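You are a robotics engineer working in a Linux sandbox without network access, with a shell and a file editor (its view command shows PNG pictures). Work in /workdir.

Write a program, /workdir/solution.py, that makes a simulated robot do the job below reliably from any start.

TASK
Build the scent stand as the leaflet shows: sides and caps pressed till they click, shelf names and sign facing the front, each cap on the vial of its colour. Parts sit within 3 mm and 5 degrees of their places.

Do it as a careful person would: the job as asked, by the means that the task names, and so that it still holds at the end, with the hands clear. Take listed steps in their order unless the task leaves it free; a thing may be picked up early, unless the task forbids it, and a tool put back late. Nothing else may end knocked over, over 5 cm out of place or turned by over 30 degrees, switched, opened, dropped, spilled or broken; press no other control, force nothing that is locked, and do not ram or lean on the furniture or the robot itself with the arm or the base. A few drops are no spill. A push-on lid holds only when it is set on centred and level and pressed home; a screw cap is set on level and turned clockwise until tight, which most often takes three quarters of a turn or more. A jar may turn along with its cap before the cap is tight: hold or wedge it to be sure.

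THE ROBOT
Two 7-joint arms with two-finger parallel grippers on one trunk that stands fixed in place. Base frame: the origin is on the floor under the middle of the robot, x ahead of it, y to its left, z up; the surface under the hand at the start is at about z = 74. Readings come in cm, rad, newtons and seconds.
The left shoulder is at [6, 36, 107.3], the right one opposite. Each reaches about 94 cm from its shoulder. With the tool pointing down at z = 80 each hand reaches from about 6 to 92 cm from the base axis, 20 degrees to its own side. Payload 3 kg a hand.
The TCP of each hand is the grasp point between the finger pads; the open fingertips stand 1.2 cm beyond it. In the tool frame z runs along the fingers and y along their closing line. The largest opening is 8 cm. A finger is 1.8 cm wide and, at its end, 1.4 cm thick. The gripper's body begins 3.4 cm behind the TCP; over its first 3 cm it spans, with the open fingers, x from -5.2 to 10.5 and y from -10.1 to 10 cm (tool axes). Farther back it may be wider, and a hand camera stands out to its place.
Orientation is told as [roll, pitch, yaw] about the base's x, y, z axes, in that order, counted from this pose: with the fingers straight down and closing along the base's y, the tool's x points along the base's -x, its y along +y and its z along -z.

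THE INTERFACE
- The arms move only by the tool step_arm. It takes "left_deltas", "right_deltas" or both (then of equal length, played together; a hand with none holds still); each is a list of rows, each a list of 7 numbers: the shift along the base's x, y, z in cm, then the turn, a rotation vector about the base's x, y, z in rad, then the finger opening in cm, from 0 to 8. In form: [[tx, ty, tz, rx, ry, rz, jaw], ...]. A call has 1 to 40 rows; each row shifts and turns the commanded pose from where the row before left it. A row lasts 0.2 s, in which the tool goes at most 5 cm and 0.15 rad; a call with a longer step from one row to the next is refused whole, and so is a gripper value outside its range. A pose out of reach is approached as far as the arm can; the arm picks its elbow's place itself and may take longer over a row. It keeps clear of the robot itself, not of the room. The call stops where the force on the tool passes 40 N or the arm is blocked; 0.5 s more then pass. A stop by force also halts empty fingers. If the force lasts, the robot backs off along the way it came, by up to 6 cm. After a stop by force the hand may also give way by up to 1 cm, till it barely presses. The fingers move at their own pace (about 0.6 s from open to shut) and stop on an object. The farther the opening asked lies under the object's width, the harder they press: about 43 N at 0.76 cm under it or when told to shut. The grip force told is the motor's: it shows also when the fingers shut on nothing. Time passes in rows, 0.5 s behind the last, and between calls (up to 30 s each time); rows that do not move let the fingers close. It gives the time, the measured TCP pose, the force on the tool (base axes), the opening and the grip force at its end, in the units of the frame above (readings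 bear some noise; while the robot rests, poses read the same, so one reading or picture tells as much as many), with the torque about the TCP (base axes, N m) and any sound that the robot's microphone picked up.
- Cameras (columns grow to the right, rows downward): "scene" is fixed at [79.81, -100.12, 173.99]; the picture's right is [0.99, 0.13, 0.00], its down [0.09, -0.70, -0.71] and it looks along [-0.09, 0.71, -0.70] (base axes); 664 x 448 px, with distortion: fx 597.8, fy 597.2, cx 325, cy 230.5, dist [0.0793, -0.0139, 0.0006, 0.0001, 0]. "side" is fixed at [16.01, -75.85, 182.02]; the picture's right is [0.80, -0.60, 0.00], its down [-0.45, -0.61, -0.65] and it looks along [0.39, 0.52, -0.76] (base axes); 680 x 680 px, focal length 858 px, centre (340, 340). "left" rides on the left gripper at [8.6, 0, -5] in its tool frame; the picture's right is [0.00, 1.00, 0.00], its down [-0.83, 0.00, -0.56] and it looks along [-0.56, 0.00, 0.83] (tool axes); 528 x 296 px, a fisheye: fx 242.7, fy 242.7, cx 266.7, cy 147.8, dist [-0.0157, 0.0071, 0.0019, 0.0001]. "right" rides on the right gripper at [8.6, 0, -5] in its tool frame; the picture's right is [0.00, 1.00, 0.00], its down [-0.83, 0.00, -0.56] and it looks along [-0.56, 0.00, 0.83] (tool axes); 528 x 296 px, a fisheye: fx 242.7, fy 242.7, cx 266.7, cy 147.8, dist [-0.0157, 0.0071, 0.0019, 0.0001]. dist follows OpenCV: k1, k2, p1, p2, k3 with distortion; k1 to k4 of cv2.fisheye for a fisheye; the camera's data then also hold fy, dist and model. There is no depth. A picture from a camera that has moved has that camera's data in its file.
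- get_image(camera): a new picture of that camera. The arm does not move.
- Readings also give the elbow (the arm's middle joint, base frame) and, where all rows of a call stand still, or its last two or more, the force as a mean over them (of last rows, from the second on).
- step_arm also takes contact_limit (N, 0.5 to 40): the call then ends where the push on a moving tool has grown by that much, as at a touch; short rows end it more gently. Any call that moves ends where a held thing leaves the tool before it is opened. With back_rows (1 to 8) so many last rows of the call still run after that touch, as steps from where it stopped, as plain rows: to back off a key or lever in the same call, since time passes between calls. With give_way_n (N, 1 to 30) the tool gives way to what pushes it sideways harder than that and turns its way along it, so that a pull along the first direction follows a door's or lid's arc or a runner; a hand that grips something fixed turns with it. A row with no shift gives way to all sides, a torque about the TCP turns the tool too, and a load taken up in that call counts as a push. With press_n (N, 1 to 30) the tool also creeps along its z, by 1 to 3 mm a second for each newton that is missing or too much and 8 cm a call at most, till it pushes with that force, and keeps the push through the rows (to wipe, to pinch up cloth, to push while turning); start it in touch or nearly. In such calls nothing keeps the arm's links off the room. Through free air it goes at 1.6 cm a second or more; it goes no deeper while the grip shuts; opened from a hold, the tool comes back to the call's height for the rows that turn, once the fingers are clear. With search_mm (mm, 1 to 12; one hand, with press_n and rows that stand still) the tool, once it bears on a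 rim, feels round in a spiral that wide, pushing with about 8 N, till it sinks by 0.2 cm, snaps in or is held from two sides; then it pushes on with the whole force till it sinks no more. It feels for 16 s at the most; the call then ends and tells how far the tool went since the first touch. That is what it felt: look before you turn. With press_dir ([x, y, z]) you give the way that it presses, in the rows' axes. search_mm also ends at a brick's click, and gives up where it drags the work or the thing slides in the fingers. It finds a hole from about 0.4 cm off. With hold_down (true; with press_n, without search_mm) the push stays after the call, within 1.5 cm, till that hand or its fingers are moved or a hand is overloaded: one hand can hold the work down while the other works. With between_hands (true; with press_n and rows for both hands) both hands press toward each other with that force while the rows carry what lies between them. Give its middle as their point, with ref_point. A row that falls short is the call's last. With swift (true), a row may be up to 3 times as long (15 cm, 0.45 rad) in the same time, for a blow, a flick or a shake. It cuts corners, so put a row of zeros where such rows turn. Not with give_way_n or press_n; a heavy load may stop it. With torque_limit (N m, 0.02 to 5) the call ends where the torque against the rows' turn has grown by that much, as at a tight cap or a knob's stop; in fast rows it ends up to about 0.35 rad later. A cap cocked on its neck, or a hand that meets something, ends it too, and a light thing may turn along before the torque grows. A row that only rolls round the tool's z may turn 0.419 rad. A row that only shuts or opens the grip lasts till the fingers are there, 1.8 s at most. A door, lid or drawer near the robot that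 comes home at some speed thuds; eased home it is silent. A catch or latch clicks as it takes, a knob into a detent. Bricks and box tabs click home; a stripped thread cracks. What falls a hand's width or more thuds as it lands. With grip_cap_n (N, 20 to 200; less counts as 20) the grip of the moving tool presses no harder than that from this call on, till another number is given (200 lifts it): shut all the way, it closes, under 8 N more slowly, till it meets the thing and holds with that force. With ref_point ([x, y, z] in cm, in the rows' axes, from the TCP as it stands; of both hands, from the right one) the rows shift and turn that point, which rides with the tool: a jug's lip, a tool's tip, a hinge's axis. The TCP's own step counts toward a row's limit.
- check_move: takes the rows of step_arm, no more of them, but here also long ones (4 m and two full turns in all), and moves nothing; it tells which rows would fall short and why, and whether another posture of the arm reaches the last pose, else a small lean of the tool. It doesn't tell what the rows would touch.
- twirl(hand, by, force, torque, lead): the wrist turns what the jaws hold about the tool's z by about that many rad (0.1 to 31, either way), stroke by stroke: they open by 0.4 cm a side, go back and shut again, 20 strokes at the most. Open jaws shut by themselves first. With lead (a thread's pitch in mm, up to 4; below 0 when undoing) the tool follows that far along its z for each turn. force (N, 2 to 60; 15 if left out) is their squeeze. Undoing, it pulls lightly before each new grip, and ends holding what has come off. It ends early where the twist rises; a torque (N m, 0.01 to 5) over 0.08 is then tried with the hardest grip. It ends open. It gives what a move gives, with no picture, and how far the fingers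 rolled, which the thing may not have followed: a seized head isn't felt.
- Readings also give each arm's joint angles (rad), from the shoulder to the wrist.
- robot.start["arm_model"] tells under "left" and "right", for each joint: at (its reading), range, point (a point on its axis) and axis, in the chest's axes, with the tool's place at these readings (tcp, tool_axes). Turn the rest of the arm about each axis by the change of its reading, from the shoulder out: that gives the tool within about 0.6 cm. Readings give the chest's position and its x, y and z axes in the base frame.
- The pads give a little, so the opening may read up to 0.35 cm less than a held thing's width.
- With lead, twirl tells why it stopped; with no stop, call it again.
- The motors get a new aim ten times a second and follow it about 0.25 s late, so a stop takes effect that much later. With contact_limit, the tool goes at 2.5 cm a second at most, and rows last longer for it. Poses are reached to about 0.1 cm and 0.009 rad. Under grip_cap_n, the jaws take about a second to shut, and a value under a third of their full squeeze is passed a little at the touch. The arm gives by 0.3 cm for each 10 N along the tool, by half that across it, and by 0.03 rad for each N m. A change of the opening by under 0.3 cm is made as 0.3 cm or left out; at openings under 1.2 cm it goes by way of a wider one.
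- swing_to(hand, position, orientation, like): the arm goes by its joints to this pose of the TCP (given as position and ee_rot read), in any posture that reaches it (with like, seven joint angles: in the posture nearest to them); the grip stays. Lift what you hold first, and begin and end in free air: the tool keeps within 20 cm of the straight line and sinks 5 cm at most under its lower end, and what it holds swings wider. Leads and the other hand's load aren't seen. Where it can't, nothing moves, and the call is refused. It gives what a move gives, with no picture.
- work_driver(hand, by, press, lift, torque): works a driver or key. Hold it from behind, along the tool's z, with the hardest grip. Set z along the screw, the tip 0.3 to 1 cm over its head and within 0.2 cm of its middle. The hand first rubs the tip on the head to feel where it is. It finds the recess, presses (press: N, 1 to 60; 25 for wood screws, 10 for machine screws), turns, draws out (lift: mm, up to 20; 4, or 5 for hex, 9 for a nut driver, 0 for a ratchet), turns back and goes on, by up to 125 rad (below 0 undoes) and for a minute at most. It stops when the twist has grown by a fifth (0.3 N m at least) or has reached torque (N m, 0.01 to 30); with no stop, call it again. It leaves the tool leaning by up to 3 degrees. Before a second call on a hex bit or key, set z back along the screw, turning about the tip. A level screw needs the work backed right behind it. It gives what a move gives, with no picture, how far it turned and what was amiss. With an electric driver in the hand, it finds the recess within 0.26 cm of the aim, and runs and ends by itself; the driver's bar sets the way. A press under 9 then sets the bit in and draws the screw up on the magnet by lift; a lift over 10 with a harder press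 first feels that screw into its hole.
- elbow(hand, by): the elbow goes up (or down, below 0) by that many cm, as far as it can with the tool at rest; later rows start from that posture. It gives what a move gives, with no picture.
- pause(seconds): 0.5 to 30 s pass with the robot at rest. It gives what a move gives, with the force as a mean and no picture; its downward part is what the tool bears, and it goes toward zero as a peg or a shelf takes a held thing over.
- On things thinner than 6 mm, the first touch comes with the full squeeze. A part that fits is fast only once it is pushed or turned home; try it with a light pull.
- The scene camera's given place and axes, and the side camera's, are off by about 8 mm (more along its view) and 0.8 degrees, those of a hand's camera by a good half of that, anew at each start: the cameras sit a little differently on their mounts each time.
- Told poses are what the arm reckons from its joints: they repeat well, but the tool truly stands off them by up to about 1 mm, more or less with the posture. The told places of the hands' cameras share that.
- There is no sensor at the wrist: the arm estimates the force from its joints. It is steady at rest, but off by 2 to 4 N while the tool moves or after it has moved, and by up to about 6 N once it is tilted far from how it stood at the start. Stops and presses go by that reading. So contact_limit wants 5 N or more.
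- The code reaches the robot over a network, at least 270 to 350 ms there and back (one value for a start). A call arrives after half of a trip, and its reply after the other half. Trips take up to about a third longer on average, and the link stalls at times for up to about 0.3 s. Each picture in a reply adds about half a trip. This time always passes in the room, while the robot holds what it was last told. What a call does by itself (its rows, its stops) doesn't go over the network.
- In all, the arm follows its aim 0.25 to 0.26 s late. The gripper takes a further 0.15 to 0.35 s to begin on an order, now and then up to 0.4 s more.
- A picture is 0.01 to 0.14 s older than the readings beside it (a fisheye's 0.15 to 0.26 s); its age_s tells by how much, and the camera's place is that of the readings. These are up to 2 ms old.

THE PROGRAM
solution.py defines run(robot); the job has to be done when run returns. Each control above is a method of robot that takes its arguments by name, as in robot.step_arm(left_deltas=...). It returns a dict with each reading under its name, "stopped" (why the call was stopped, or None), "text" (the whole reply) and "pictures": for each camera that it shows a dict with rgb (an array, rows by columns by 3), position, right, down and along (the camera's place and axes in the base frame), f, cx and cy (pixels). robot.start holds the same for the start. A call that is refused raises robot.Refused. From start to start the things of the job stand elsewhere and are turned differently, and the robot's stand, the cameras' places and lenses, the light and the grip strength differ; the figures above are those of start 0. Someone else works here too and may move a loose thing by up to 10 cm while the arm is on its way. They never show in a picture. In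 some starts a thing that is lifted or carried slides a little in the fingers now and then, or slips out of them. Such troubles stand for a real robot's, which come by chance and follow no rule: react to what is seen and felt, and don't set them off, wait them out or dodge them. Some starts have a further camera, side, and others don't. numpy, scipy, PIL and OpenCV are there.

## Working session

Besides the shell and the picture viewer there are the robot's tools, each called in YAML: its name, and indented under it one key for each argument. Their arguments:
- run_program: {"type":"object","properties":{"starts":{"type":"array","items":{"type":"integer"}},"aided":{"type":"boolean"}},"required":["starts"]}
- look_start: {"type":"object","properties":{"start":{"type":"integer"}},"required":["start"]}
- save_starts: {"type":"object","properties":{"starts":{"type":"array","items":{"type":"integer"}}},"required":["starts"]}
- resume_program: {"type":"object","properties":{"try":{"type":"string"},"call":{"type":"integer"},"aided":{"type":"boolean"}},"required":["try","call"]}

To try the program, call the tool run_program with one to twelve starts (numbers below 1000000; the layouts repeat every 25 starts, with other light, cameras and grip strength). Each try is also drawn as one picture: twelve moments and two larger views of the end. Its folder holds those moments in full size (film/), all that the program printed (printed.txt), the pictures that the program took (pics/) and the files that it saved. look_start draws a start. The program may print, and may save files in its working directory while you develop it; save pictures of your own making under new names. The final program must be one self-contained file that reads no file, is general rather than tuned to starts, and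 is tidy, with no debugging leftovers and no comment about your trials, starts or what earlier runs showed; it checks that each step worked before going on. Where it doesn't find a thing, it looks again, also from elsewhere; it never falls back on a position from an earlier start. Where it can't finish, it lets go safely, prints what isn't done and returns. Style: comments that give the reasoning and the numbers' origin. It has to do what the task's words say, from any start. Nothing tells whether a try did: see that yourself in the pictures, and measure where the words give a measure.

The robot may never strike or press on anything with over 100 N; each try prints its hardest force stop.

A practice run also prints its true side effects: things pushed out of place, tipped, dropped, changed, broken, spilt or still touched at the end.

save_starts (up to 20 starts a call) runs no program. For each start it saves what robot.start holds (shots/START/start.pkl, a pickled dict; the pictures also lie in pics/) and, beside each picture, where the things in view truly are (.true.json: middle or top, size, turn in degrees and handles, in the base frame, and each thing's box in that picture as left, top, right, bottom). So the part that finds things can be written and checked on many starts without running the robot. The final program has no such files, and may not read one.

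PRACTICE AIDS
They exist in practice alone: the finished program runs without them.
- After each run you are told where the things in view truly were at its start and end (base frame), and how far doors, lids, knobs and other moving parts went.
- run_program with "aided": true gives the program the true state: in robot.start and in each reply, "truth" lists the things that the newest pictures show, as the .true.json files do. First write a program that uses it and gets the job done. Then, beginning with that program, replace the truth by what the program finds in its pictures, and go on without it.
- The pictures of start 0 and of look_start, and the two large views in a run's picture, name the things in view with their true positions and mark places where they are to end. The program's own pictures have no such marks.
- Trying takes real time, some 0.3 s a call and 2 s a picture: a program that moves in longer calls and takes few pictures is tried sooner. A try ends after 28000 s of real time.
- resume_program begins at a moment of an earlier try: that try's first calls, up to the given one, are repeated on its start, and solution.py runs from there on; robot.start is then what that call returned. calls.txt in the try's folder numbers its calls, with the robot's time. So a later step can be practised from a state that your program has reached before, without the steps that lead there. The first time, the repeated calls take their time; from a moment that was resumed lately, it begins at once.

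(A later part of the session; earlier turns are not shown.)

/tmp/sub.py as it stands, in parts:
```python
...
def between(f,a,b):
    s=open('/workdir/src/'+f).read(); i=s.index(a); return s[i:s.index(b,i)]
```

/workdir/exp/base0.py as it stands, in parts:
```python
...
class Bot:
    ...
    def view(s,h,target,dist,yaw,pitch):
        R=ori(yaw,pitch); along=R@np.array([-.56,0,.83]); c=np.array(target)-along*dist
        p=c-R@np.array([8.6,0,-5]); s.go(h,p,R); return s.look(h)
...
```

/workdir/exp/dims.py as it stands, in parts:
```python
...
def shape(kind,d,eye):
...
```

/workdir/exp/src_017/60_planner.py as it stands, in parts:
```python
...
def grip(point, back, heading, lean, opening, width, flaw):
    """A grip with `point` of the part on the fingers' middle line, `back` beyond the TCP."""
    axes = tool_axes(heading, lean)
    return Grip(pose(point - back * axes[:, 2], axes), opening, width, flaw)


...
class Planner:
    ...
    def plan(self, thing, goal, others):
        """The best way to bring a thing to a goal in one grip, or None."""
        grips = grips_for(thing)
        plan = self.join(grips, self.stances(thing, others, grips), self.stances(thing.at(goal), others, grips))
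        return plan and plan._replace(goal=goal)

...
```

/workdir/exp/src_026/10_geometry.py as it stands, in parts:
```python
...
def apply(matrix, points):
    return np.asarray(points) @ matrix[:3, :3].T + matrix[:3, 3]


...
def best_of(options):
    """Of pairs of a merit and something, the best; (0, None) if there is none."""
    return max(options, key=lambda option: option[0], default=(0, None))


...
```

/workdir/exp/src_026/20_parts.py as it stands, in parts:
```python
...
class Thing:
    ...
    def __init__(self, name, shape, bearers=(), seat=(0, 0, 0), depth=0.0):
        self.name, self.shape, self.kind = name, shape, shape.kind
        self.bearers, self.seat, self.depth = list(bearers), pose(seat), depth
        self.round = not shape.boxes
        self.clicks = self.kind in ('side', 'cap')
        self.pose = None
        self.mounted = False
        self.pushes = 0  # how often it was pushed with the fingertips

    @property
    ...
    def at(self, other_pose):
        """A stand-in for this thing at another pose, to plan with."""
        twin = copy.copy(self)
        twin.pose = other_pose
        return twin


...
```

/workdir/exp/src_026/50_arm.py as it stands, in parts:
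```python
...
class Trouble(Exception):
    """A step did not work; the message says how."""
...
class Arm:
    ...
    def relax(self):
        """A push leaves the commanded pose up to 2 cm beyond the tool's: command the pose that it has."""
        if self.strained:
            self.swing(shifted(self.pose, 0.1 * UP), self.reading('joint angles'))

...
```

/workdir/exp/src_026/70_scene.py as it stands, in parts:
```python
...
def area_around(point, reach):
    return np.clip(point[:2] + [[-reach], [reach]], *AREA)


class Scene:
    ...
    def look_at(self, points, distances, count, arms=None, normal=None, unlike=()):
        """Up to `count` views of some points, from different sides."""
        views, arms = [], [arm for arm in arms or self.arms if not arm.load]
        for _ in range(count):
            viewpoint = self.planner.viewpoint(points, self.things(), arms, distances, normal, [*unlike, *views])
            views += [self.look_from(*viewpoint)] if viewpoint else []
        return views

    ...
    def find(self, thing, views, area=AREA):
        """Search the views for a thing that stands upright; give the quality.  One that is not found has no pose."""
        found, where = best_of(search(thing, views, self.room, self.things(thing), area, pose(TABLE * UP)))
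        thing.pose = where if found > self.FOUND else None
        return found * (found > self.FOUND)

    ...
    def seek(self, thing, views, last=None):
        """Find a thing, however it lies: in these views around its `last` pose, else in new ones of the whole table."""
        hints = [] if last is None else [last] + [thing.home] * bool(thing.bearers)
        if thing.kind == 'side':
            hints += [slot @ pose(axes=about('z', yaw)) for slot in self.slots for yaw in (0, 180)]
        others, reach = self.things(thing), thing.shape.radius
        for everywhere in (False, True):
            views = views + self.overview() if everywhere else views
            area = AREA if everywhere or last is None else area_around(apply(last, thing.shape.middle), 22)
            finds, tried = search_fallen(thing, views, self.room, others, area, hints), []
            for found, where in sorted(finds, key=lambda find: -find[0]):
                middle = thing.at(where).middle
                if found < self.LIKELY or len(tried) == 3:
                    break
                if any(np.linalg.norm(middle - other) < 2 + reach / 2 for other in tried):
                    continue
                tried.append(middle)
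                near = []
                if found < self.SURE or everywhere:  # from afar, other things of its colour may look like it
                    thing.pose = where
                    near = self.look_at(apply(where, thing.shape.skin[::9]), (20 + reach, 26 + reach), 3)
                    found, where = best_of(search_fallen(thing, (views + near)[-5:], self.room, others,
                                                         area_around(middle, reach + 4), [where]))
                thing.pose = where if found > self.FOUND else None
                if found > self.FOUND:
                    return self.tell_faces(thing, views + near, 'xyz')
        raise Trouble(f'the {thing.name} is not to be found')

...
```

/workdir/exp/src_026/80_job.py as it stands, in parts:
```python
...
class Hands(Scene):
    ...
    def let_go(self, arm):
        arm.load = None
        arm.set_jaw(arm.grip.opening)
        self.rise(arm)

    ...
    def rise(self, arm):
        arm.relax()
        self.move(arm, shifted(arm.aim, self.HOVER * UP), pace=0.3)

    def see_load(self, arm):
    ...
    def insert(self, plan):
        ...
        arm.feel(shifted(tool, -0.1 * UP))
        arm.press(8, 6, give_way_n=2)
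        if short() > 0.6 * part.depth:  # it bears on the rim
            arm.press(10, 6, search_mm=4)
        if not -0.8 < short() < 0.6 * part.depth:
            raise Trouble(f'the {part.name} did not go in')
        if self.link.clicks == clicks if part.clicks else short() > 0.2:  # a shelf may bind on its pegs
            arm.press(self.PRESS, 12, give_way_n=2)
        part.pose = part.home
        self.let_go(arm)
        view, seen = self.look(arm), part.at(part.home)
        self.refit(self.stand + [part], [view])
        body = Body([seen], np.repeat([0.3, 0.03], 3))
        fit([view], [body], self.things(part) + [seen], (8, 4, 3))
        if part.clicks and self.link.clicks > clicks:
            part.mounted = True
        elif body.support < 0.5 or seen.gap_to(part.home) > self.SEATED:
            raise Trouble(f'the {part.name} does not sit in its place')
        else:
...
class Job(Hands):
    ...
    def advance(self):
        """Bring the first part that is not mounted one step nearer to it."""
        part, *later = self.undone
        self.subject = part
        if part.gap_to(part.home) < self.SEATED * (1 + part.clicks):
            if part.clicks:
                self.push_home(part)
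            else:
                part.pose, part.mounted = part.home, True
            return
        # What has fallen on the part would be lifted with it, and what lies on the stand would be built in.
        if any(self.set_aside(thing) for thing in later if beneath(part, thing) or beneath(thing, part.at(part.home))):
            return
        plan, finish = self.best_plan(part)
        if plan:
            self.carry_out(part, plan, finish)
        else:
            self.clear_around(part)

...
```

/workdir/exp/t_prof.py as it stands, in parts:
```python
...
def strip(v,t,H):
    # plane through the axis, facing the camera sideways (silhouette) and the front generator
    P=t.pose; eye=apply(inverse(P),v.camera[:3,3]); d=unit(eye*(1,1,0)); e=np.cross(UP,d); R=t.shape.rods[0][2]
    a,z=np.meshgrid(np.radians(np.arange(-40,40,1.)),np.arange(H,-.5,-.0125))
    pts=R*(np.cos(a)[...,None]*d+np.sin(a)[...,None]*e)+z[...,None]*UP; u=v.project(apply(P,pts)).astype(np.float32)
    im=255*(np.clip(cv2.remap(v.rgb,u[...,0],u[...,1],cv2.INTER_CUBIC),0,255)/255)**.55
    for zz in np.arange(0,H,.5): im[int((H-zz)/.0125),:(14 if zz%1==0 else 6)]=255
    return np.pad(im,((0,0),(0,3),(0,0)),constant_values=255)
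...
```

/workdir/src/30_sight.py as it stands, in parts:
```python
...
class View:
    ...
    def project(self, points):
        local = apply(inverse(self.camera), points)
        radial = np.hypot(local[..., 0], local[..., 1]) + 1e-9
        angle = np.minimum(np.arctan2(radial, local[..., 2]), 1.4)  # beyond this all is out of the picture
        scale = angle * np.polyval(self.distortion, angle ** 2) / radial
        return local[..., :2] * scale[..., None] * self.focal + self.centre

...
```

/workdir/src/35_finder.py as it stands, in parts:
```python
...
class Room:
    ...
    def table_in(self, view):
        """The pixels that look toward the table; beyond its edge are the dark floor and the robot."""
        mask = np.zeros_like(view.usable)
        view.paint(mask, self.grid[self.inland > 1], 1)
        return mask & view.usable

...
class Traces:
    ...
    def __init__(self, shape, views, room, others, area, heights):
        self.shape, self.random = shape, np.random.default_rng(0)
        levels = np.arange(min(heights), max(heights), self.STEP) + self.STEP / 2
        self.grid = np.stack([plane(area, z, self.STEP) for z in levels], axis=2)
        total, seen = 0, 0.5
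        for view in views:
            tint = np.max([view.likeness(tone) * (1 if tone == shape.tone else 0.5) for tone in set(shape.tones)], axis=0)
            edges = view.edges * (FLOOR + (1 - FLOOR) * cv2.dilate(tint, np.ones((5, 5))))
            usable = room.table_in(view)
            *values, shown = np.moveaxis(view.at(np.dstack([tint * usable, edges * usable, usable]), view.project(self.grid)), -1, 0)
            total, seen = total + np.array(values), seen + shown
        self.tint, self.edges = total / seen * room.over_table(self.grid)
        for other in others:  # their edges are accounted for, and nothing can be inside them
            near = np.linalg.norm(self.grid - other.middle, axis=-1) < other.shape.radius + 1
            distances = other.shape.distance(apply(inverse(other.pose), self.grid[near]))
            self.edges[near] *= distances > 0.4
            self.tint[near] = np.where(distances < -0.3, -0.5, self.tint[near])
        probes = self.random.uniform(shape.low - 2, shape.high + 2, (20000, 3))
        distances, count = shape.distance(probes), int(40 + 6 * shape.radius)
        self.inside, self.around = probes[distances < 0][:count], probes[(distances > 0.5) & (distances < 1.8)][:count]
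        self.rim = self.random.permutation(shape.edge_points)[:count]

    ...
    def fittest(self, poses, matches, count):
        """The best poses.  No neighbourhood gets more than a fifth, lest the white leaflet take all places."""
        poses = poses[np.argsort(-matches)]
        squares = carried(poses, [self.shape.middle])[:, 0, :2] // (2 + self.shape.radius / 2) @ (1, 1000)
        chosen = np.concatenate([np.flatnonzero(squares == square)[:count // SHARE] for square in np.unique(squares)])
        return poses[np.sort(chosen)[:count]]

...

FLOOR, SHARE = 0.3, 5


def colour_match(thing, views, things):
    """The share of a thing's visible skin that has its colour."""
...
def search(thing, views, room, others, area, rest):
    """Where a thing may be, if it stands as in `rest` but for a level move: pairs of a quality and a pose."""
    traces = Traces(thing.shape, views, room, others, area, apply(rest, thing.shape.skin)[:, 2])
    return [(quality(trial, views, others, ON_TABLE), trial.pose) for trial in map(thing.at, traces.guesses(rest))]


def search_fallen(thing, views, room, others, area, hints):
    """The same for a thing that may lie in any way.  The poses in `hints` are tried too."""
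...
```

```bash
cd /workdir && cat > exp/t_push.py <<'E'
import glob,re,collections,numpy as np
Z=collections.defaultdict(list)
for f in sorted(glob.glob('runs/02[2456]_start*/log.txt')):
    name=None
    for l in open(f):
        m=re.search(r'c\d+ push_home (.*)',l)
        if m: name=m[1].strip(); continue
        if name and "'press_n': 30" in l:
            z=float(re.search(r'\} \[(.*?)\]',l)[1].split()[2]); w=name.split()
            base=83.05 if w[1]=='side' else {'orange':0,'blue':0,'red':3,'purple':3,'yellow':6,'green':6}[w[0]]+75.8+1.85+.8+5.9-1.35+1.8+1.2
            Z[w[1]].append((round(z-base,2),'snap' in l)); name=None
for k,v in Z.items(): print(k,sorted(a for a,b in v if b),'|',sorted(a for a,b in v if not b))
E
python exp/t_push.py; cat src/60_planner.py
```

```text
side [-0.01, 0.01, 0.03, 0.03, 0.03, 0.04, 0.04, 0.04, 0.05, 0.05, 0.05, 0.05, 0.05, 0.06, 0.06, 0.06, 0.06, 0.07, 0.07, 0.07, 0.08, 0.08, 0.08, 0.08, 0.08, 0.08, 0.09, 0.09, 0.09, 0.09, 0.09, 0.1, 0.1, 0.1, 0.1, 0.11, 0.11, 0.11, 0.11, 0.12, 0.13, 0.14, 0.14] | [0.71, 0.71]
# ---------------------------------------------------------------------------
# Planning: which hand takes a part how, and the way there
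# ---------------------------------------------------------------------------

class Relief:
    """The height of the highest thing over each spot.  What clears it can also come straight down."""

    STEP = 0.2
    TILE = lattice((-0.3, -0.3, 0), (0.3, 0.3, 0), 1)  # fills the space between skin samples

    def __init__(self, room, things):
        size = np.round((AREA[1] - AREA[0]) / self.STEP).astype(int) + 1
        heights = np.zeros(size, np.float32)
        solids = []
        for thing in things:
            if np.abs(thing.pose[2, :3]).max() > 0.99:
                solids += [apply(thing.pose, corners) for corners in thing.shape.hulls]
            else:  # it slopes
                solids += list(apply(thing.pose, thing.shape.skin)[:, None] + self.TILE)
        for solid in sorted(solids, key=lambda solid: solid[:, 2].max()):
            outline = np.round((solid[:, :2] - AREA[0]) / self.STEP).astype(np.int32)[:, ::-1]
            cv2.fillConvexPoly(heights, cv2.convexHull(outline), float(solid[:, 2].max()))
        clutter = cv2.resize(np.float32(room.clutter), tuple(size[::-1]), interpolation=cv2.INTER_NEAREST)
        self.grown = {0: np.maximum(heights, clutter * (clutter > TABLE))}

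    def cells(self, points):
        cells = np.clip(((points[..., :2] - AREA[0]) / self.STEP + 0.5).astype(int), 0, np.array(self.grown[0].shape) - 1)
        return cells[..., 0], cells[..., 1]

    def shortfall(self, points, margin):
        """How far each set of points must rise to keep `margin` beside things and half of it above them."""
        if margin not in self.grown:
            width = 2 * int(np.ceil(margin / self.STEP - 0.3)) + 1
            disc = cv2.getStructuringElement(cv2.MORPH_ELLIPSE, (width, width))
            self.grown[margin] = cv2.dilate(self.grown[0], disc) + margin / 2
        return (self.grown[margin][self.cells(points)] - points[..., 2]).max(axis=-1)

    def room_for(self, points, margins):
        """For each set of points, the share of the margins that it keeps."""
        kept = np.ones(len(points), bool)
        share = np.zeros(len(points))
        for margin in margins:
            kept[kept] = self.shortfall(points[kept], margin) < 0
            share += kept / len(margins)
        return share

    def distance_to(self, height):
        """For each spot, how far it is from anything that reaches above a height."""
        return ndimage.distance_transform_edt(self.grown[0] <= height) * self.STEP


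# For each arm and grip: the best tool pose; its score, which is the tightest of its margins, below 0 if there
# is no such pose and 1 if all are ample; and its merit, which also tells ample ones apart.
Stances = namedtuple('Stances', 'tools scores merits')
# An arm takes a part with a grip at the tool pose `pick` and brings the tool to `place`, and so the part to
# `goal`.  If there is a `second` grip, the other hand takes it over there.
Plan = namedtuple('Plan', 'score arm grip pick place goal second', defaults=(None, None))


class Planner:
    FINGER_MARGINS = (0.15, 0.35, 0.55)       # the fingers' shape is known well,
    BODY_MARGINS = (0.2, 0.4, 0.6, 1.0, 1.6)  # the body's and the forearm's less so
    TRAVEL_MARGIN = 3.0
    TRAVEL_FLOOR = TABLE + VIAL_HEIGHT + 1  # clears a vial that someone has moved into the way
    STEEPEST = 56  # degrees from the vertical; beyond it the gripper's body meets the table
    STAGE = np.array([[30, -40], [70, 40]])  # where parts may be set down: both hands reach most of it
    MEETING = np.array([50, 0, 115])         # where parts change hands: a gripper's width above the finished stand

    def __init__(self, arms, room):
        self.arms, self.room = arms, room
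        self.shunned = []  # tool poses at which something went wrong

    def stances(self, thing, others, grips):
        spins = np.array([pose(axes=about('z', spin)) for spin in (range(0, 360, 15) if thing.round else [0])])
        tools = thing.pose @ spins @ np.array([grip.tool for grip in grips])[:, None]
        tilt = tilt_of(-tools[..., :3, 2])
        # The fingers close level, as far as the part lets them: a round one always does, to within half a spin.
        worth = (tilt < self.STEEPEST) & (np.abs(tools[..., 2, 1]) < (0.13 if thing.round else 0.63))
        eases, rooms = np.full((2, len(self.arms), *worth.shape), -1.0)
        for ease, arm in zip(eases, self.arms):
            ease[worth] = np.minimum(arm.ease(tools[worth]), arm.ease(tools[worth] + pose(5 * UP, np.zeros((3, 3)))))
        worth &= eases.max(axis=0) > 0
        openings = np.array([grip.opening for grip in grips])[:, None]
        around, with_thing = Relief(self.room, others), Relief(self.room, others + [thing])
        for opening in np.unique(openings[worth.any(axis=1)]):
            these = worth & (openings == opening)
            fingers, body = carried(tools[these], finger_points(opening)), carried(tools[these], BODY_POINTS)
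            share = np.minimum(around.room_for(fingers, self.FINGER_MARGINS), with_thing.room_for(body, self.BODY_MARGINS))
            rooms[:, these] = share * (fingers[..., 2].min(axis=1) > TABLE + 0.17) * (body[..., 2].min(axis=1) > TABLE + 0.3)
        for room, ease, arm in zip(rooms, eases, self.arms):
            these = (room > 0) & (ease > 0)
            forearm = arm.forearm_points(tools[these], arm.SWAY)
            share = with_thing.room_for(forearm, self.BODY_MARGINS) * (forearm[..., 2].min(axis=1) > TABLE + 1)
            room[these] = np.minimum(room[these], share)
        scores = np.minimum(np.minimum(eases, 1), rooms)
        merits = np.where(scores > 0, scores + 0.1 * np.minimum(eases, 2) + 0.1 * rooms - 0.3 * (tilt / 60) ** 2, -np.inf)
        for shunned in self.shunned:  # what is in the way there may be unknown, so another stance is tried first
            merits -= 0.6 * ((np.linalg.norm((tools - shunned)[..., :2, 3], axis=-1) < 3)
                             & (np.linalg.norm((tools - shunned)[..., :3, :3], axis=(-2, -1)) < 0.7))
        best = (*np.indices(merits.shape[:2]), merits.argmax(axis=2))
        return Stances(tools[best[1:]], scores[best], merits[best])

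    def join(self, grips, picks, places, goal):
        """The best plan in which one arm keeps one grip from pick to place, or None."""
        scores = np.minimum(picks.scores, places.scores)
        if scores.max(initial=0) <= 0:
            return None
        merits = scores + picks.merits + places.merits - [2 * grip.flaw for grip in grips]
        best = np.unravel_index(merits.argmax(), merits.shape)
        return Plan(scores[best], self.arms[best[0]], grips[best[1]], picks.tools[best], places.tools[best], goal)

    def homeward(self, thing, others):
        """A function that gives the best plan from any pose of a thing to its home; only firm grips will do."""
        grips = [grip for grip in grips_for(thing.at(thing.home)) if grip.flaw < 0.8]
        places = self.stances(thing.at(thing.home), others, grips)
        if places.scores.max() <= 0:
            return lambda start: None
        grips, places = self.feasible(grips, places)
        return lambda start: self.join(grips, self.stances(thing.at(start), others, grips), places, thing.home)

    @staticmethod
    def feasible(grips, stances):
        kept = np.flatnonzero(stances.scores.max(axis=0) > 0)
        return [grips[k] for k in kept], Stances(*(values[:, kept] for values in stances))

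    def picks(self, thing, others):
        """The grips with which a thing can be taken where it is, and their stances."""
        grips = grips_for(thing)
        return self.feasible(grips, self.stances(thing, others, grips))

    def holding(self, arm):
        """The same for a thing that an arm holds already.  The fingertips may touch down just before it does."""
        scores = np.array([[1 if other is arm else -np.inf] for other in self.arms])
        return [arm.grip._replace(tool=backed(inverse(arm.hold), 0.3))], Stances(np.array([[arm.aim]] * 2), scores, scores)

    def staging(self, thing, others, grips, picks, axes=np.eye(3), others_then=None):
        """The best plan to set a thing down on a free spot, resting as in `axes`; or None.

        With `others_then`, it must be able to go home from there among those things.
        """
        rest = resting(thing.shape, axes)
        if not any(tilt_of(-rest[:3, :3] @ grip.tool[:3, 2]) < self.STEEPEST or thing.round for grip in grips):
            return None
        relief = Relief(self.room, others + (others_then or []) + [thing])
        yaws = [0] if thing.round and rest[2, 2] > 0.9 else range(0, 360, 45)
        spots = np.array([pose(spot, about('z', yaw)) @ rest for spot in plane(self.STAGE, 0, 2.5).reshape(-1, 3) for yaw in yaws])
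        feet = carried(spots, thing.shape.skin[::7])
        free, open_air = (relief.distance_to(height)[relief.cells(feet)].min(axis=1) for height in (TABLE, TABLE + 5))
        fits = (free > 2) & self.room.over_table(feet, 4).all(axis=1)
        # Roomy spots first, and of those the ones in front of the robot and near the thing's home.
        cost = (np.linalg.norm(spots[:, :2, 3] - (thing.home[:2, 3] + (40, 0)) / 2, axis=1) / 4
                - np.minimum(free, 5) - np.minimum(open_air, 12) / 2)
        onward = others_then and self.homeward(thing, others_then)
        best = None
        for count, spot in enumerate(spots[fits][np.argsort(cost[fits])][:200:3]):
            legs = [self.join(grips, picks, self.stances(thing.at(spot), others, grips), spot)]
            legs += [onward(spot)] if onward and legs[0] else []
            if all(legs) and (best is None or min(leg.score for leg in legs) > best.score):
                best = legs[0]._replace(score=min(leg.score for leg in legs))
            if best and best.score > 0.75 - 0.02 * count:  # the longer the search, the less is asked
                break
        return best

    def dragging(self, shelf, others):
        """A plan that slides a shelf by its pockets, up to 6 cm, to where it can be taken best; or None."""
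        hooks, relief, options = hooks_for(shelf), Relief(self.room, others), []
        picks = self.stances(shelf, others, hooks)
        for heading in range(0, 360, 30):
            way = np.array([shifted(shelf.pose, by * about('z', heading)[:, 0]) for by in spaced(0.5, 6, 0.5)])
            free = np.minimum.accumulate(relief.shortfall(carried(way, shelf.shape.skin), 0.4) < 0)
            for goal in way[free][-1:]:
                plan = self.join(hooks, picks, self.stances(shelf.at(goal), others, hooks), goal)
                options += [(self.picks(shelf.at(goal), others)[1].merits.max(initial=0), plan)] if plan else []
        merit, plan = best_of(options)
        return plan if merit > self.picks(shelf, others)[1].merits.max(initial=0) else None

    def over_open_table(self, arm, things):
        """A tool pose, pointing down, over the spot within an arm's reach that is farthest from everything."""
        relief, spots = Relief(self.room, things), plane(self.STAGE, TABLE + 10, 2.5).reshape(-1, 3)
        tools = np.array([pose(spot, FINGERS_DOWN) for spot in spots])
        usable = (arm.ease(tools) > 0.5) * self.room.over_table(spots, 10)
        return tools[np.argmax(usable * relief.distance_to(TABLE)[relief.cells(spots)])]

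    def hand_over(self, thing, grips, picks):
        """The best plan to pass a thing to the other hand so that this can stand it upright; or None."""
        if not grips:
            return None
        upright = resting(thing.shape, np.eye(3))
        seconds = [grip._replace(tool=pose(axes=about('z', spin)) @ grip.tool) for grip in plain_grips(thing.shape)
                   if tilt_of(-grip.tool[:3, 2]) < 41 and abs(grip.tool[2, 1]) < 0.1
                   and apply(upright @ grip.tool, finger_points(grip.opening))[:, 2].min() > TABLE + 0.2
                   and apply(upright @ grip.tool, BODY_POINTS)[:, 2].min() > TABLE + 1
                   for spin in (range(0, 360, 15) if thing.round else [0])]
        firsts = np.argwhere(picks.scores > 0)
        tools = inverse(thing.pose) @ picks.tools[tuple(firsts.T)]
        facing = -tools[:, :3, 2] @ np.array([grip.tool[:3, 2] for grip in seconds]).T
        merits = ((picks.merits[tuple(firsts.T)] - [grips[k].flaw for k in firsts[:, 1]])[:, None]
                  - [grip.flaw + (tilt_of(-grip.tool[:3, 2]) / 60) ** 2 for grip in seconds] + np.minimum(facing, 0.6))
        pairs = np.argwhere(facing > 0.15)  # hands less than 100 degrees apart bring the forearms too near
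        # Neighbouring pairs fail alike, so chance spreads the trials, the better pairs tending to come first.
        order = np.argsort(-merits[tuple(pairs.T)] - np.random.default_rng(0).gumbel(0, 0.12, len(pairs)))
        for first, second in pairs[order[:1500]]:
            (arm, index), grip = firsts[first], seconds[second]
            hands = (tools[first], grips[index]), (grip.tool, grip)
            if all(self.apart(*one, other[1], [backed(other[0], by) for by in (0, 2, 5, 10)]) for one, other in (hands, hands[::-1])):
                goal = self.meeting(thing, self.arms[::1 - 2 * arm], hands)
                if goal is not None:
                    return Plan(picks.scores[arm, index], self.arms[arm], grips[index], picks.tools[arm, index],
                                goal @ tools[first], goal, grip)
        return None

    @staticmethod
    def apart(tool, grip, other_grip, other_tools):
        """Whether an open gripper, at each of `other_tools`, keeps clear of one that is shut with `grip` at `tool`."""
        frames = inverse(tool) @ np.array(other_tools)
        # Both arms are good to 0.1 cm; the bodies' shapes are known less well than the fingers'.
        for points, margin in ((finger_points(other_grip.opening), 0.3), (BODY_POINTS, 1.0)):
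            points = carried(frames, points)
            if any(box_distance(points, *box).min() < max(margin, least)
                   for boxes, least in ((finger_boxes(grip.width), 0), (BODY_BOXES, 0.7)) for box in boxes):
                return False
        return True

    def meeting(self, thing, arms, hands):
        """The pose in which two arms best hold a thing between them, each coming from its own side; or None."""
        goals = np.tile(np.eye(4), (1500, 1, 1))
        goals[:, :3, :3] = Rotation.random(len(goals), 0).as_matrix()
        goals[:, :3, 3] = self.MEETING - goals[:, :3, :3] @ thing.shape.middle
        merits = np.min([np.minimum(arm.ease(goals @ tool), -3 * arm.sign * (goals @ tool)[:, 1, 2] - 1)
                         for arm, (tool, _) in zip(arms, hands)], axis=0)
        for goal in goals[np.argsort(-merits)[:min(6, np.sum(merits > 0.4))]]:
            ways = [arm.way_out(goal @ tool) for arm, (tool, _) in zip(arms, hands)]
            if all(arm.ease(way).min() > 0.3 and self.apart(goal @ other[0], other[1], own[1], way)
                   for arm, way, own, other in zip(arms, ways, hands, hands[::-1])):
                return goal
        return None

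    @staticmethod
    def bulk(arm, tools, load=np.zeros((0, 3)), opening=8.0):
        """Points of gripper, load and forearm, for each of an array of tool poses on the way."""
        return np.hstack([carried(tools, np.vstack([BODY_POINTS, finger_points(opening), load])),
                          arm.forearm_points(tools, arm.STRAY)])

    def route(self, arm, goal, things, load):
        """Waypoints that take the tool over everything to `goal`, or to as near above it as is clear.

        Where a leaning tool would straighten the wrist on the way, it is carried pointing down.
        """
        relief, at, routes = Relief(self.room, things), arm.way(arm.aim, goal)[0], []
        for fractions in ((), (0.5,), (0.2, 0.8)):
            stops = [pose(tool[:3, 3], turn(swing_between(tool[:3, 2], -UP)) @ tool[:3, :3]) for tool in map(at, fractions)]
            waypoints, ease = [arm.aim], 0
            for stop in stops + [goal]:
                corners, tools = self.leg(arm, waypoints[-1], stop, relief, load)
                waypoints, ease = waypoints + corners, min(ease, arm.ease(tools).min())
            if ease > -0.1:
                return waypoints
            routes.append((ease - 0.1 * len(stops), waypoints))
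        return max(routes, key=lambda route: route[0])[1]

    def leg(self, arm, start, end, relief, load):
        """The corners of a taut string over all that is in the way, and the poses along it."""
        tools = np.array(list(map(arm.way(start, end)[0], np.linspace(0, 1, 41))))
        points = self.bulk(arm, tools, load, arm.jaw)
        rise = np.maximum(relief.shortfall(points, self.TRAVEL_MARGIN), self.TRAVEL_FLOOR - points[..., 2].min(axis=1))
        heights = tools[:, 2, 3] + np.maximum(rise, 0)
        corners = [0]
        while corners[-1] < len(tools) - 1:
            rest = heights[corners[-1] + 1:] - heights[corners[-1]]
            slopes = rest / np.arange(1, len(rest) + 1)
            corners.append(corners[-1] + 1 + np.flatnonzero(slopes > slopes.max() - 0.03)[-1])
        tools[:, 2, 3] = np.interp(range(len(tools)), corners, heights[corners])
        return list(tools[corners]), tools

    def viewpoint(self, points, things, arms, distances, normal, unlike):
        """The arm and tool pose that see some points best: near, unhidden, and face on to `normal`; or None.

        The view is kept apart from the earlier views in `unlike`.
        """
        middle, relief = points.mean(axis=0), Relief(self.room, things)
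        best = 0, None
        for arm in arms:
            tools = np.array([arm.looking(middle - distance * tool_axes(heading, lean) @ arm.sight, heading, lean)
                              for heading in range(0, 360, 20) for lean in (-25, -10, 5, 20) for distance in distances])
            tools = tools[arm.ease(tools) > 0.5]
            bulk = self.bulk(arm, tools)
            for tool in tools[(relief.shortfall(bulk, self.TRAVEL_MARGIN) < 0) & (bulk[..., 2].min(axis=1) > self.TRAVEL_FLOOR)]:
                eye = apply(tool, arm.told_mount[:3, 3])
                merit = (1 if normal is None else unit(eye - middle) @ normal) / np.linalg.norm(eye - middle)
                for view in unlike:
                    merit *= min(1, np.linalg.norm(turn_between(view.tool, tool)) / 1.8 + 0.05)
                if merit > best[0]:
                    merit *= 0.05 + 0.95 * unhidden(eye, points, things).mean() ** 2
                    best = max(best, (merit, (arm, tool)), key=lambda option: option[0])
        return best[1]
```

```bash
cd /workdir && cat > /tmp/e2.py <<'E'
from exp.sub import *
sub('35_finder.py','''FLOOR, SHARE = 0.3, 5


''','')
sub('35_finder.py','''            edges = view.edges * (FLOOR + (1 - FLOOR) * cv2.dilate(tint, np.ones((5, 5))))
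            usable = room.table_in(view)
            *values, shown = np.moveaxis(view.at(np.dstack([tint * usable, edges * usable, usable]), view.project(self.grid)), -1, 0)
            total, seen = total + np.array(values), seen + shown
''','''            edges = view.edges * (0.3 + 0.7 * cv2.dilate(tint, np.ones((5, 5))))  # deep shade has no colour
            pixels = view.project(self.grid)
            shown = view.at(room.table_in(view), pixels)
            total, seen = total + shown * np.array([view.at(tint, pixels), view.at(edges, pixels)]), seen + shown
''')
sub('35_finder.py','count // SHARE','count // 5')
sub('70_scene.py',between('70_scene.py','                near = []\n','                thing.pose = where if found > self.FOUND'),
'''                thing.pose = where  # from afar, other things of its colour may look like it
                near = self.look_at(apply(where, thing.shape.skin[::9]), (20 + reach, 26 + reach), 3)
                found, where = best_of(search_fallen(thing, (views + near)[-5:], self.room, others,
                                                     area_around(middle, reach + 4), [where]))
''')
sub('20_parts.py','''        self.pushes = 0  # how often it was pushed with the fingertips
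''','''        self.pushes = 0      # how often it was pushed with the fingertips since it was put in
        self.jammed = False  # whether such a push has left it standing proud
''')
sub('80_job.py','''        part.pose = part.home
        self.let_go(arm)
        view, seen''','''        part.pose, part.pushes, part.jammed = part.home, 0, False
        self.let_go(arm)
        view, seen''')
sub('80_job.py',between('80_job.py','''        arm.relax()
        self.rise(arm)
        part.pushes += 1''','\n\n# ------'),'''        proud = (arm.pose - part.home @ plan.grip.tool)[2, 3]
        self.rise(arm)
        part.pushes, part.jammed = part.pushes + 1, proud > self.SEATED
        if part.jammed:
            raise Trouble(f'the {part.name} has jammed')
        # What has borne the hardest push twice can only have clicked before, unheard among other noises.
        if self.link.clicks > clicks or part.pushes >= 2:
            part.pose, part.mounted = part.home, True
''')
sub('80_job.py','''self.SEATED * (1 + part.clicks):''','''self.SEATED * (1 + part.clicks) and not part.jammed:''')
E
PYTHONPATH=. python /tmp/e2.py; sed -n '/def push_home/,/^# ----/p' src/80_job.py | tail -18; grep -n "SURE" src/*.py; ./build.sh; W=200 ./lg.sh 026_start52 380 395 | grep -v relax;  W=200 ./lg.sh 026_start63 36 60 | grep -v relax
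```

```text
        arm, tool = plan.arm, self.hover_over(part, plan.arm, plan.grip, plan.pick)
        self.descend(arm, tool, 3)
        arm.feel(shifted(tool, -0.1 * UP))
        arm.press(self.PRESS, 10, give_way_n=2)
        for _ in range(6):  # 0.1 cm more adds about 3 N, till the robot's own limit of 40 N stops it
            if self.link.clicks > clicks or arm.step([[0, 0, -0.1, 0, 0, 0, 0]])['stopped']:
                break
        proud = (arm.pose - part.home @ plan.grip.tool)[2, 3]
        self.rise(arm)
        part.pushes, part.jammed = part.pushes + 1, proud > self.SEATED
        if part.jammed:
            raise Trouble(f'the {part.name} has jammed')
        # What has borne the hardest push twice can only have clicked before, unheard among other noises.
        if self.link.clicks > clicks or part.pushes >= 2:
            part.pose, part.mounted = part.home, True


# ---------------------------------------------------------------------------
src/70_scene.py:17:    LIKELY, FOUND, SURE = 0.15, 0.3, 0.55
src/70_scene.py:123:        unsure = [thing for thing in planks if self.find(thing, views) < self.SURE]
2387 solution.py
UNDEFINED {'default_rng', 'permutation', 'uniform', 'choice', 'gumbel'}
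long lines [460, 1038, 1249, 1463, 1522]
c381 fit 381 brown shelf [-.07 -.18 .09] [.1 0 .1] s.83/.57 n225
c381 review 
c389 seek brown shelf 
c389 search brown shelf .79 [37.5 27.4 74.9] up[0 0 1.0] views [383, 385, 387, 389]
c390 r [33.83 26.28 87.81] F [1.9 -1.1 .2] open 7.99 Q[-1.48 -.69 2.56 1.74 .48 .75 .11] right hand out of reach, approached as far as the arm can: row 9 (row 9: the arm would meet the other arm; shor
c390 !! seek the right arm fell short
c390 checks orange vial .76/.10
c390 marks {brown shelf: [.0, .0, .0, 0]}
c390 recover
c391 REFUSED swing_to the robot refused a move (it found no way there; nothing moved)
c394 review 
c36 marks {board: [21.3, -9.9], brown shelf: [4.4, -.2], pink shelf: [5.4, 0], cream shelf: [4.9, -.4], sign: [5.0, -.6]}
c36 [[.023 -.177 -.078 .003 -.004 -.001], [.211 .147 .390 .003 -.008 -.002]]
c36 {board: [68.6 1.0]-89, rack: [59.4 38.2]-84, left side: [59.7 35.2]-84, right side: [59.1 41.2]-84, brown shelf: [62.6 26.9]-4, pink shelf: [86.0 1.2]-100, cream shelf: [74.9 17.3]3, sign: [73.3 -
c36 drag pink shelf left .12 h170 l-32 > h170 l-32 grip[0 -.4 2.4][83 3 74]
c38 l {hand: left, by: np.float64(32.66030618350049)} [85.61 1.27 95.47] F [-.5 -.2 .9] open 6.6 
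c39 fit 39 pink shelf [-.02 -.01 -.02] [0 0 .1] s.99/.97 n167
c41 l CL [85.56 1.28 76.38] F [-.1 -.1 .9] open 6.6 
c42 l CL [82.56 2.94 76.45] F [-.3 .6 1.0] open 6.6 
c44 fit 44 pink shelf [-.13 -.11 -.01] [0 .0 -.3] s.80/.71 n139
c44 take pink shelf left .36 h-10 l20 > h180 l20 grip[0 -.3 2.4][45 8 74]
c46 fit 46 pink shelf [.07 .05 .04] [0 -.1 .3] s.61/.52 n280
c48 l CL [83.08 2.55 76.42] F [-.4 .6 1.5] open 6.6 
c49 l [83.10 2.59 76.40] F [-.5 .9 2.0] open 5.37 
c51 held 51 pink shelf [0 .00 0] [0 0 0] s.45
c51 set_down left .36 h-10 l20 > h180 l20 grip[0 -.3 2.4][45 8 74]
c53 l {hand: left, by: np.float64(32.66030618350049)} [45.23 7.49 84.65] F [0 .7 -1.4] open 5.36 
c54 held 54 pink shelf [0 .01 -.08] [-.1 6.9 0] s.53
c56 l CL [45.11 7.49 76.62] F [.1 1.5 -2.3] open 5.36 TOUCH
c57 l [45.11 7.48 76.62] F [0 1.4 -1.7] open 6.56 
c59 fit 59 pink shelf [-.43 -.06 .03] [0 .0 .8] s.38/.28 n285
c59 !! set_down the pink shelf did not stay where it was left
c59 recover
```

```bash
cd /workdir && python - <<'E'
from exp.sub import *
sub('80_job.py',between('80_job.py','''        proud = (arm.pose''','\n\n# ------'),'''        proud = (arm.pose - part.home @ plan.grip.tool)[2, 3] > 0.3  # the task's tolerance
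        self.rise(arm)
        part.pushes += 1
        # What is down and has borne the hardest push twice can only have clicked before, unheard among other noises.
        if self.link.clicks > clicks or part.pushes >= 2 and not proud:
            part.pose, part.mounted = part.home, True
        elif proud:
            part.jammed = True
            raise Trouble(f'the {part.name} has jammed')
''')
E
./build.sh
```

```text
2388 solution.py
UNDEFINED {'uniform', 'permutation', 'default_rng', 'choice', 'gumbel'}
long lines [460, 1038, 1249, 1463, 1522]
```

run_program:
  starts: [63,59,4,7,10,16]

```text
start 63: the program ran to its end; ended at 1150 s after 297 calls; force stops 0; side effects: none; picture: runs/027_start63/film.png
truly, at the start (base frame, cm): stand board middle [68.7, 1.0, 74.9], turned -89.0 degrees; brown shelf middle [62.6, 26.9, 74.9], turned -4.0 degrees; orange vial middle [85.6, -23.4, 76.9], turned -5.0 degrees; blue vial middle [79.6, -24.0, 76.9], turned 107.0 degrees; pink shelf middle [86.0, 1.2, 74.9], turned -100.0 degrees; red vial middle [75.8, -33.9, 76.9], turned -6.0 degrees; purple vial middle [67.9, -38.2, 76.9], turned 86.0 degrees; cream shelf middle [75.0, 17.3, 74.9], turned 3.0 degrees; yellow vial middle [73.2, -26.9, 76.9], turned -4.0 degrees; green vial middle [73.9, -22.0, 76.9], turned -12.0 degrees; name board middle [73.4, -13.6, 76.1], turned 180.0 degrees; stepped side middle [59.1, 41.2, 82.5], turned -84.0 degrees; stepped side middle [59.7, 35.2, 82.5], turned -84.0 degrees; orange cap middle [52.0, -10.7, 74.9], turned -174.0 degrees; blue cap middle [62.0, -24.9, 74.9], turned -116.0 degrees; red cap middle [67.6, -20.4, 74.9], turned -76.0 degrees
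truly, at the end (base frame, cm): stand board middle [68.7, 1.0, 74.9], turned -89.0 degrees; brown shelf middle [52.6, 7.6, 74.9], turned -90.0 degrees; orange vial middle [85.6, -23.4, 76.9], turned -5.0 degrees; blue vial middle [79.6, -24.0, 76.9], turned 107.0 degrees; pink shelf middle [42.6, 15.1, 74.9], turned -90.0 degrees; red vial middle [75.8, -33.9, 76.9], turned -6.0 degrees; purple vial middle [67.9, -38.2, 76.9], turned 86.0 degrees; cream shelf middle [75.0, 17.3, 74.9], turned 3.0 degrees; yellow vial middle [73.2, -26.9, 76.9], turned -4.0 degrees; green vial middle [73.9, -22.0, 76.9], turned -12.0 degrees; name board middle [45.1, -12.6, 76.1], turned -90.0 degrees; stepped side middle [58.9, 42.4, 82.5], turned -84.0 degrees; stepped side middle [58.4, 39.7, 83.1], turned -84.0 degrees; orange cap middle [52.0, -10.7, 74.9], turned -174.0 degrees; blue cap middle [62.0, -24.9, 74.9], turned -116.0 degrees; red cap middle [67.6, -20.4, 74.9], turned -76.0 degrees
Not finished: no hand can get at the left side.  Not in place: left side, right side, brown shelf, pink shelf, cream shelf, sign, orange vial, blue vial, red vial, purple vial, yellow vial, green vial, orange cap, blue cap, red cap, purple cap, yellow cap, green cap.

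start 59: the program ran to its end; ended at 914 s after 247 calls; force stops 0; side effects: none; picture: runs/027_start59/film.png
truly, at the start (base frame, cm): stand board middle [61.8, -2.2, 74.9], turned -93.0 degrees; brown shelf middle [64.2, 22.6, 74.9], turned 11.0 degrees; orange vial middle [79.6, -31.0, 76.9], turned 16.0 degrees; blue vial middle [63.4, -23.4, 76.9], turned 2.0 degrees; pink shelf middle [77.5, -2.3, 74.9], turned -96.0 degrees; red vial middle [62.9, -36.5, 76.9], turned -7.0 degrees; purple vial middle [76.1, -24.6, 76.9], turned 154.0 degrees; cream shelf middle [58.8, 13.4, 74.9], turned -1.0 degrees; yellow vial middle [63.7, -30.9, 76.9], turned 10.0 degrees; green vial middle [69.5, -26.5, 76.9], turned 61.0 degrees; name board middle [62.0, -18.0, 76.1], turned 180.0 degrees; stepped side middle [69.5, 38.4, 82.5], turned -88.0 degrees; stepped side middle [69.6, 32.4, 82.5], turned -88.0 degrees; orange cap middle [43.8, -29.1, 74.9], turned -174.0 degrees; blue cap middle [69.8, -39.2, 74.9], turned -124.0 degrees; red cap middle [47.3, -12.6, 74.9], turned -78.0 degrees
truly, at the end (base frame, cm): stand board middle [61.7, -2.2, 74.9], turned -93.0 degrees; brown shelf middle [64.2, 22.6, 74.9], turned 11.0 degrees; orange vial middle [79.6, -31.0, 76.9], turned 16.0 degrees; blue vial middle [63.4, -23.4, 76.9], turned 2.0 degrees; pink shelf middle [40.0, 2.5, 74.9], turned 90.0 degrees; red vial middle [62.9, -36.5, 76.9], turned -7.0 degrees; purple vial middle [76.1, -24.6, 76.9], turned 154.0 degrees; cream shelf middle [58.8, 13.4, 74.9], turned -1.0 degrees; yellow vial middle [63.7, -30.9, 76.9], turned 10.0 degrees; green vial middle [69.5, -26.5, 76.9], turned 61.0 degrees; name board middle [62.0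, -18.0, 76.1], turned 180.0 degrees; stepped side middle [89.9, 36.8, 82.7], turned -90.0 degrees; stepped side middle [62.2, 6.3, 82.7], turned -93.0 degrees; orange cap middle [43.8, -29.1, 74.9], turned -174.0 degrees; blue cap middle [69.8, -39.2, 74.9], turned -124.0 degrees; red cap middle [47.3, -12.6, 74.9], turned -78.0 degrees
Not finished: no hand can get at the right side.  Not in place: right side, brown shelf, pink shelf, cream shelf, sign, orange vial, blue vial, red vial, purple vial, yellow vial, green vial, orange cap, blue cap, red cap, purple cap, yellow cap, green cap.

start 4: the program ran to its end; ended at 1205 s after 358 calls; force stops 0; side effects: none; picture: runs/027_start4/film.png
truly, at the start (base frame, cm): stand board middle [54.4, 7.3, 74.9], turned -92.0 degrees; brown shelf middle [67.7, 32.0, 74.9], turned 0.0 degrees; orange vial middle [77.1, -11.6, 76.9], turned 7.0 degrees; blue vial middle [64.3, -13.0, 76.9], turned 17.0 degrees; pink shelf middle [72.8, 3.0, 74.9], turned -83.0 degrees; red vial middle [75.6, -20.4, 76.9], turned 160.0 degrees; purple vial middle [83.8, -14.7, 76.9], turned -29.0 degrees; cream shelf middle [67.7, 24.6, 74.9], turned -2.0 degrees; yellow vial middle [63.1, -24.4, 76.9], turned -21.0 degrees; green vial middle [64.7, -18.6, 76.9], turned 25.0 degrees; name board middle [52.4, -8.0, 76.1], turned -179.0 degrees; stepped side middle [68.1, 46.1, 82.5], turned -98.0 degrees; stepped side middle [67.2, 40.2, 82.5], turned -98.0 degrees; orange cap middle [45.9, -14.9, 74.9], turned -84.0 degrees; blue cap middle [51.5, -19.8, 74.9], turned -103.0 degrees; red cap middle [58.7, -13.8, 74.9], turned -72.0 degrees
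truly, at the end (base frame, cm): stand board middle [54.4, 7.3, 74.9], turned -92.0 degrees; brown shelf middle [48.3, 7.6, 78.5], turned -92.0 degrees; orange vial middle [77.1, -11.6, 76.9], turned 7.0 degrees; blue vial middle [64.3, -13.0, 76.9], turned 17.0 degrees; pink shelf middle [72.8, 3.0, 74.9], turned -83.0 degrees; red vial middle [75.6, -20.4, 76.9], turned 160.0 degrees; purple vial middle [83.8, -14.7, 76.9], turned -29.0 degrees; cream shelf middle [67.7, 24.6, 74.9], turned -2.0 degrees; yellow vial middle [63.1, -24.4, 76.9], turned -21.0 degrees; green vial middle [64.7, -18.6, 76.9], turned 25.0 degrees; name board middle [52.4, -8.1, 76.1], turned -179.0 degrees; stepped side middle [54.1, -1.2, 82.7], turned -92.0 degrees; stepped side middle [54.7, 15.8, 82.7], turned -92.0 degrees; orange cap middle [45.9, -14.9, 74.9], turned -84.0 degrees; blue cap middle [51.5, -19.8, 74.9], turned -103.0 degrees; red cap middle [58.7, -13.8, 74.9], turned -72.0 degrees
SystemError: stop

start 7: the program ran to its end; ended at 821 s after 268 calls; force stops 0; side effects: none; picture: runs/027_start7/film.png
truly, at the start (base frame, cm): stand board middle [61.2, -8.7, 74.9], turned -95.0 degrees; brown shelf middle [58.2, 16.7, 74.9], turned -9.0 degrees; orange vial middle [74.2, -33.9, 76.9], turned -18.0 degrees; blue vial middle [65.2, -28.1, 76.9], turned 5.0 degrees; pink shelf middle [76.5, -8.1, 74.9], turned -89.0 degrees; red vial middle [64.5, -43.2, 76.9], turned 0.0 degrees; purple vial middle [81.3, -33.0, 76.9], turned -16.0 degrees; cream shelf middle [63.6, 7.8, 74.9], turned 3.0 degrees; yellow vial middle [66.9, -36.2, 76.9], turned 9.0 degrees; green vial middle [71.0, -28.0, 76.9], turned 72.0 degrees; name board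 middle [62.0, -23.0, 76.1], turned -180.0 degrees; stepped side middle [71.5, 31.0, 82.5], turned -88.0 degrees; stepped side middle [71.6, 25.0, 82.5], turned -88.0 degrees; orange cap middle [40.7, -27.8, 74.9], turned -64.0 degrees; blue cap middle [56.6, -43.0, 74.9], turned -77.0 degrees; red cap middle [56.9, -27.2, 74.9], turned 11.0 degrees
truly, at the end (base frame, cm): stand board middle [61.2, -8.7, 74.9], turned -95.0 degrees; brown shelf middle [55.0, -8.2, 78.5], turned -95.0 degrees; orange vial middle [74.2, -33.9, 76.9], turned -18.0 degrees; blue vial middle [65.2, -28.1, 76.9], turned 5.0 degrees; pink shelf middle [76.5, -8.1, 74.9], turned -89.0 degrees; red vial middle [64.5, -43.2, 76.9], turned 0.0 degrees; purple vial middle [81.3, -33.0, 76.9], turned -16.0 degrees; cream shelf middle [63.6, 7.8, 74.9], turned 3.0 degrees; yellow vial middle [66.9, -36.2, 76.9], turned 9.0 degrees; green vial middle [71.0, -28.0, 76.9], turned 72.0 degrees; name board middle [40.1, 2.4, 76.1], turned -90.0 degrees; stepped side middle [60.5, -17.2, 82.7], turned -94.0 degrees; stepped side middle [61.9, -0.3, 82.7], turned -94.0 degrees; orange cap middle [40.7, -27.8, 74.9], turned -64.0 degrees; blue cap middle [56.6, -43.0, 74.9], turned -77.0 degrees; red cap middle [56.9, -27.2, 74.9], turned 11.0 degrees
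SystemError: stop

start 10: the program ran to its end; ended at 3591 s after 817 calls; force stops 0; side effects: none; picture: runs/027_start10/film.png
truly, at the start (base frame, cm): stand board middle [67.0, -8.3, 74.9], turned -94.0 degrees; brown shelf middle [67.0, 16.0, 74.9], turned 2.0 degrees; orange vial middle [80.1, -36.1, 76.9], turned 15.0 degrees; blue vial middle [74.8, -28.7, 76.9], turned 16.0 degrees; pink shelf middle [84.2, -7.6, 74.9], turned -87.0 degrees; red vial middle [72.3, -40.3, 76.9], turned 13.0 degrees; purple vial middle [72.5, -47.7, 76.9], turned 103.0 degrees; cream shelf middle [71.9, 9.1, 74.9], turned 0.0 degrees; yellow vial middle [73.7, -35.1, 76.9], turned 6.0 degrees; green vial middle [85.8, -31.8, 76.9], turned -6.0 degrees; name board middle [77.2, -24.0, 76.1], turned -179.0 degrees; stepped side middle [71.6, 31.5, 82.5], turned -127.0 degrees; stepped side middle [68.0, 26.7, 82.5], turned -127.0 degrees; orange cap middle [51.3, -31.5, 74.9], turned -77.0 degrees; blue cap middle [65.8, -43.7, 74.9], turned -103.0 degrees; red cap middle [56.4, -23.3, 74.9], turned -93.0 degrees
truly, at the end (base frame, cm): stand board middle [67.0, -8.3, 74.9], turned -94.0 degrees; brown shelf middle [50.0, -5.1, 74.9], turned -90.0 degrees; orange vial middle [80.1, -36.1, 76.9], turned 15.0 degrees; blue vial middle [74.8, -28.7, 76.9], turned 16.0 degrees; pink shelf middle [42.6, -2.5, 74.9], turned 90.0 degrees; red vial middle [72.3, -40.3, 76.9], turned 13.0 degrees; purple vial middle [72.5, -47.7, 76.9], turned 103.0 degrees; cream shelf middle [71.9, 9.1, 74.9], turned 0.0 degrees; yellow vial middle [73.7, -35.1, 76.9], turned 6.0 degrees; green vial middle [85.8, -31.8, 76.9], turned -6.0 degrees; name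 board middle [77.2, -25.1, 76.1], turned 174.0 degrees; stepped side middle [87.1, 13.9, 82.7], turned -135.0 degrees; stepped side middle [12.0, 15.4, 5.2], turned -132.0 degrees; orange cap middle [51.3, -31.5, 74.9], turned -77.0 degrees; blue cap middle [65.8, -43.7, 74.9], turned -103.0 degrees; red cap middle [56.4, -23.3, 74.9], turned -93.0 degrees
Not finished: the right side is not to be found.  Not in place: left side, right side, brown shelf, pink shelf, cream shelf, sign, orange vial, blue vial, red vial, purple vial, yellow vial, green vial, orange cap, blue cap, red cap, purple cap, yellow cap, green cap.

start 16: the program ran to its end; ended at 938 s after 303 calls; force stops 0; side effects: none; picture: runs/027_start16/film.png
truly, at the start (base frame, cm): stand board middle [61.3, 1.5, 74.9], turned -85.0 degrees; brown shelf middle [58.2, 27.6, 74.9], turned -2.0 degrees; orange vial middle [77.1, -20.1, 76.9], turned 23.0 degrees; blue vial middle [63.3, -18.8, 76.9], turned -13.0 degrees; pink shelf middle [76.3, 2.0, 74.9], turned -90.0 degrees; red vial middle [74.0, -26.0, 76.9], turned -6.0 degrees; purple vial middle [70.1, -31.1, 76.9], turned 16.0 degrees; cream shelf middle [65.4, 19.4, 74.9], turned 7.0 degrees; yellow vial middle [68.0, -25.9, 76.9], turned -5.0 degrees; green vial middle [70.9, -18.0, 76.9], turned -47.0 degrees; name board middle [62.0, -13.0, 76.1], turned -180.0 degrees; stepped side middle [74.2, 42.7, 82.5], turned -125.0 degrees; stepped side middle [70.7, 37.8, 82.5], turned -125.0 degrees; orange cap middle [44.4, -12.7, 74.9], turned -65.0 degrees; blue cap middle [48.3, -21.6, 74.9], turned -78.0 degrees; red cap middle [57.5, -19.3, 74.9], turned -94.0 degrees
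truly, at the end (base frame, cm): stand board middle [61.2, 1.5, 74.9], turned -85.0 degrees; brown shelf middle [55.1, 0.9, 78.5], turned -84.0 degrees; orange vial middle [77.1, -20.1, 76.9], turned 23.0 degrees; blue vial middle [63.3, -18.8, 76.9], turned -13.0 degrees; pink shelf middle [37.4, 2.5, 74.9], turned 90.0 degrees; red vial middle [74.0, -26.0, 76.9], turned -6.0 degrees; purple vial middle [70.1, -31.1, 76.9], turned 16.0 degrees; cream shelf middle [65.4, 19.4, 74.9], turned 7.0 degrees; yellow vial middle [68.0, -25.9, 76.9], turned -5.0 degrees; green vial middle [70.9, -18.0, 76.9], turned -47.0 degrees; name board middle [45.0, 5.0, 76.1], turned -90.0 degrees; stepped side middle [62.0, -7.0, 82.7], turned -84.0 degrees; stepped side middle [60.4, 9.9, 82.7], turned -85.0 degrees; orange cap middle [44.4, -12.7, 74.9], turned -65.0 degrees; blue cap middle [48.3, -21.6, 74.9], turned -78.0 degrees; red cap middle [57.5, -19.3, 74.9], turned -94.0 degrees
SystemError: stop
```

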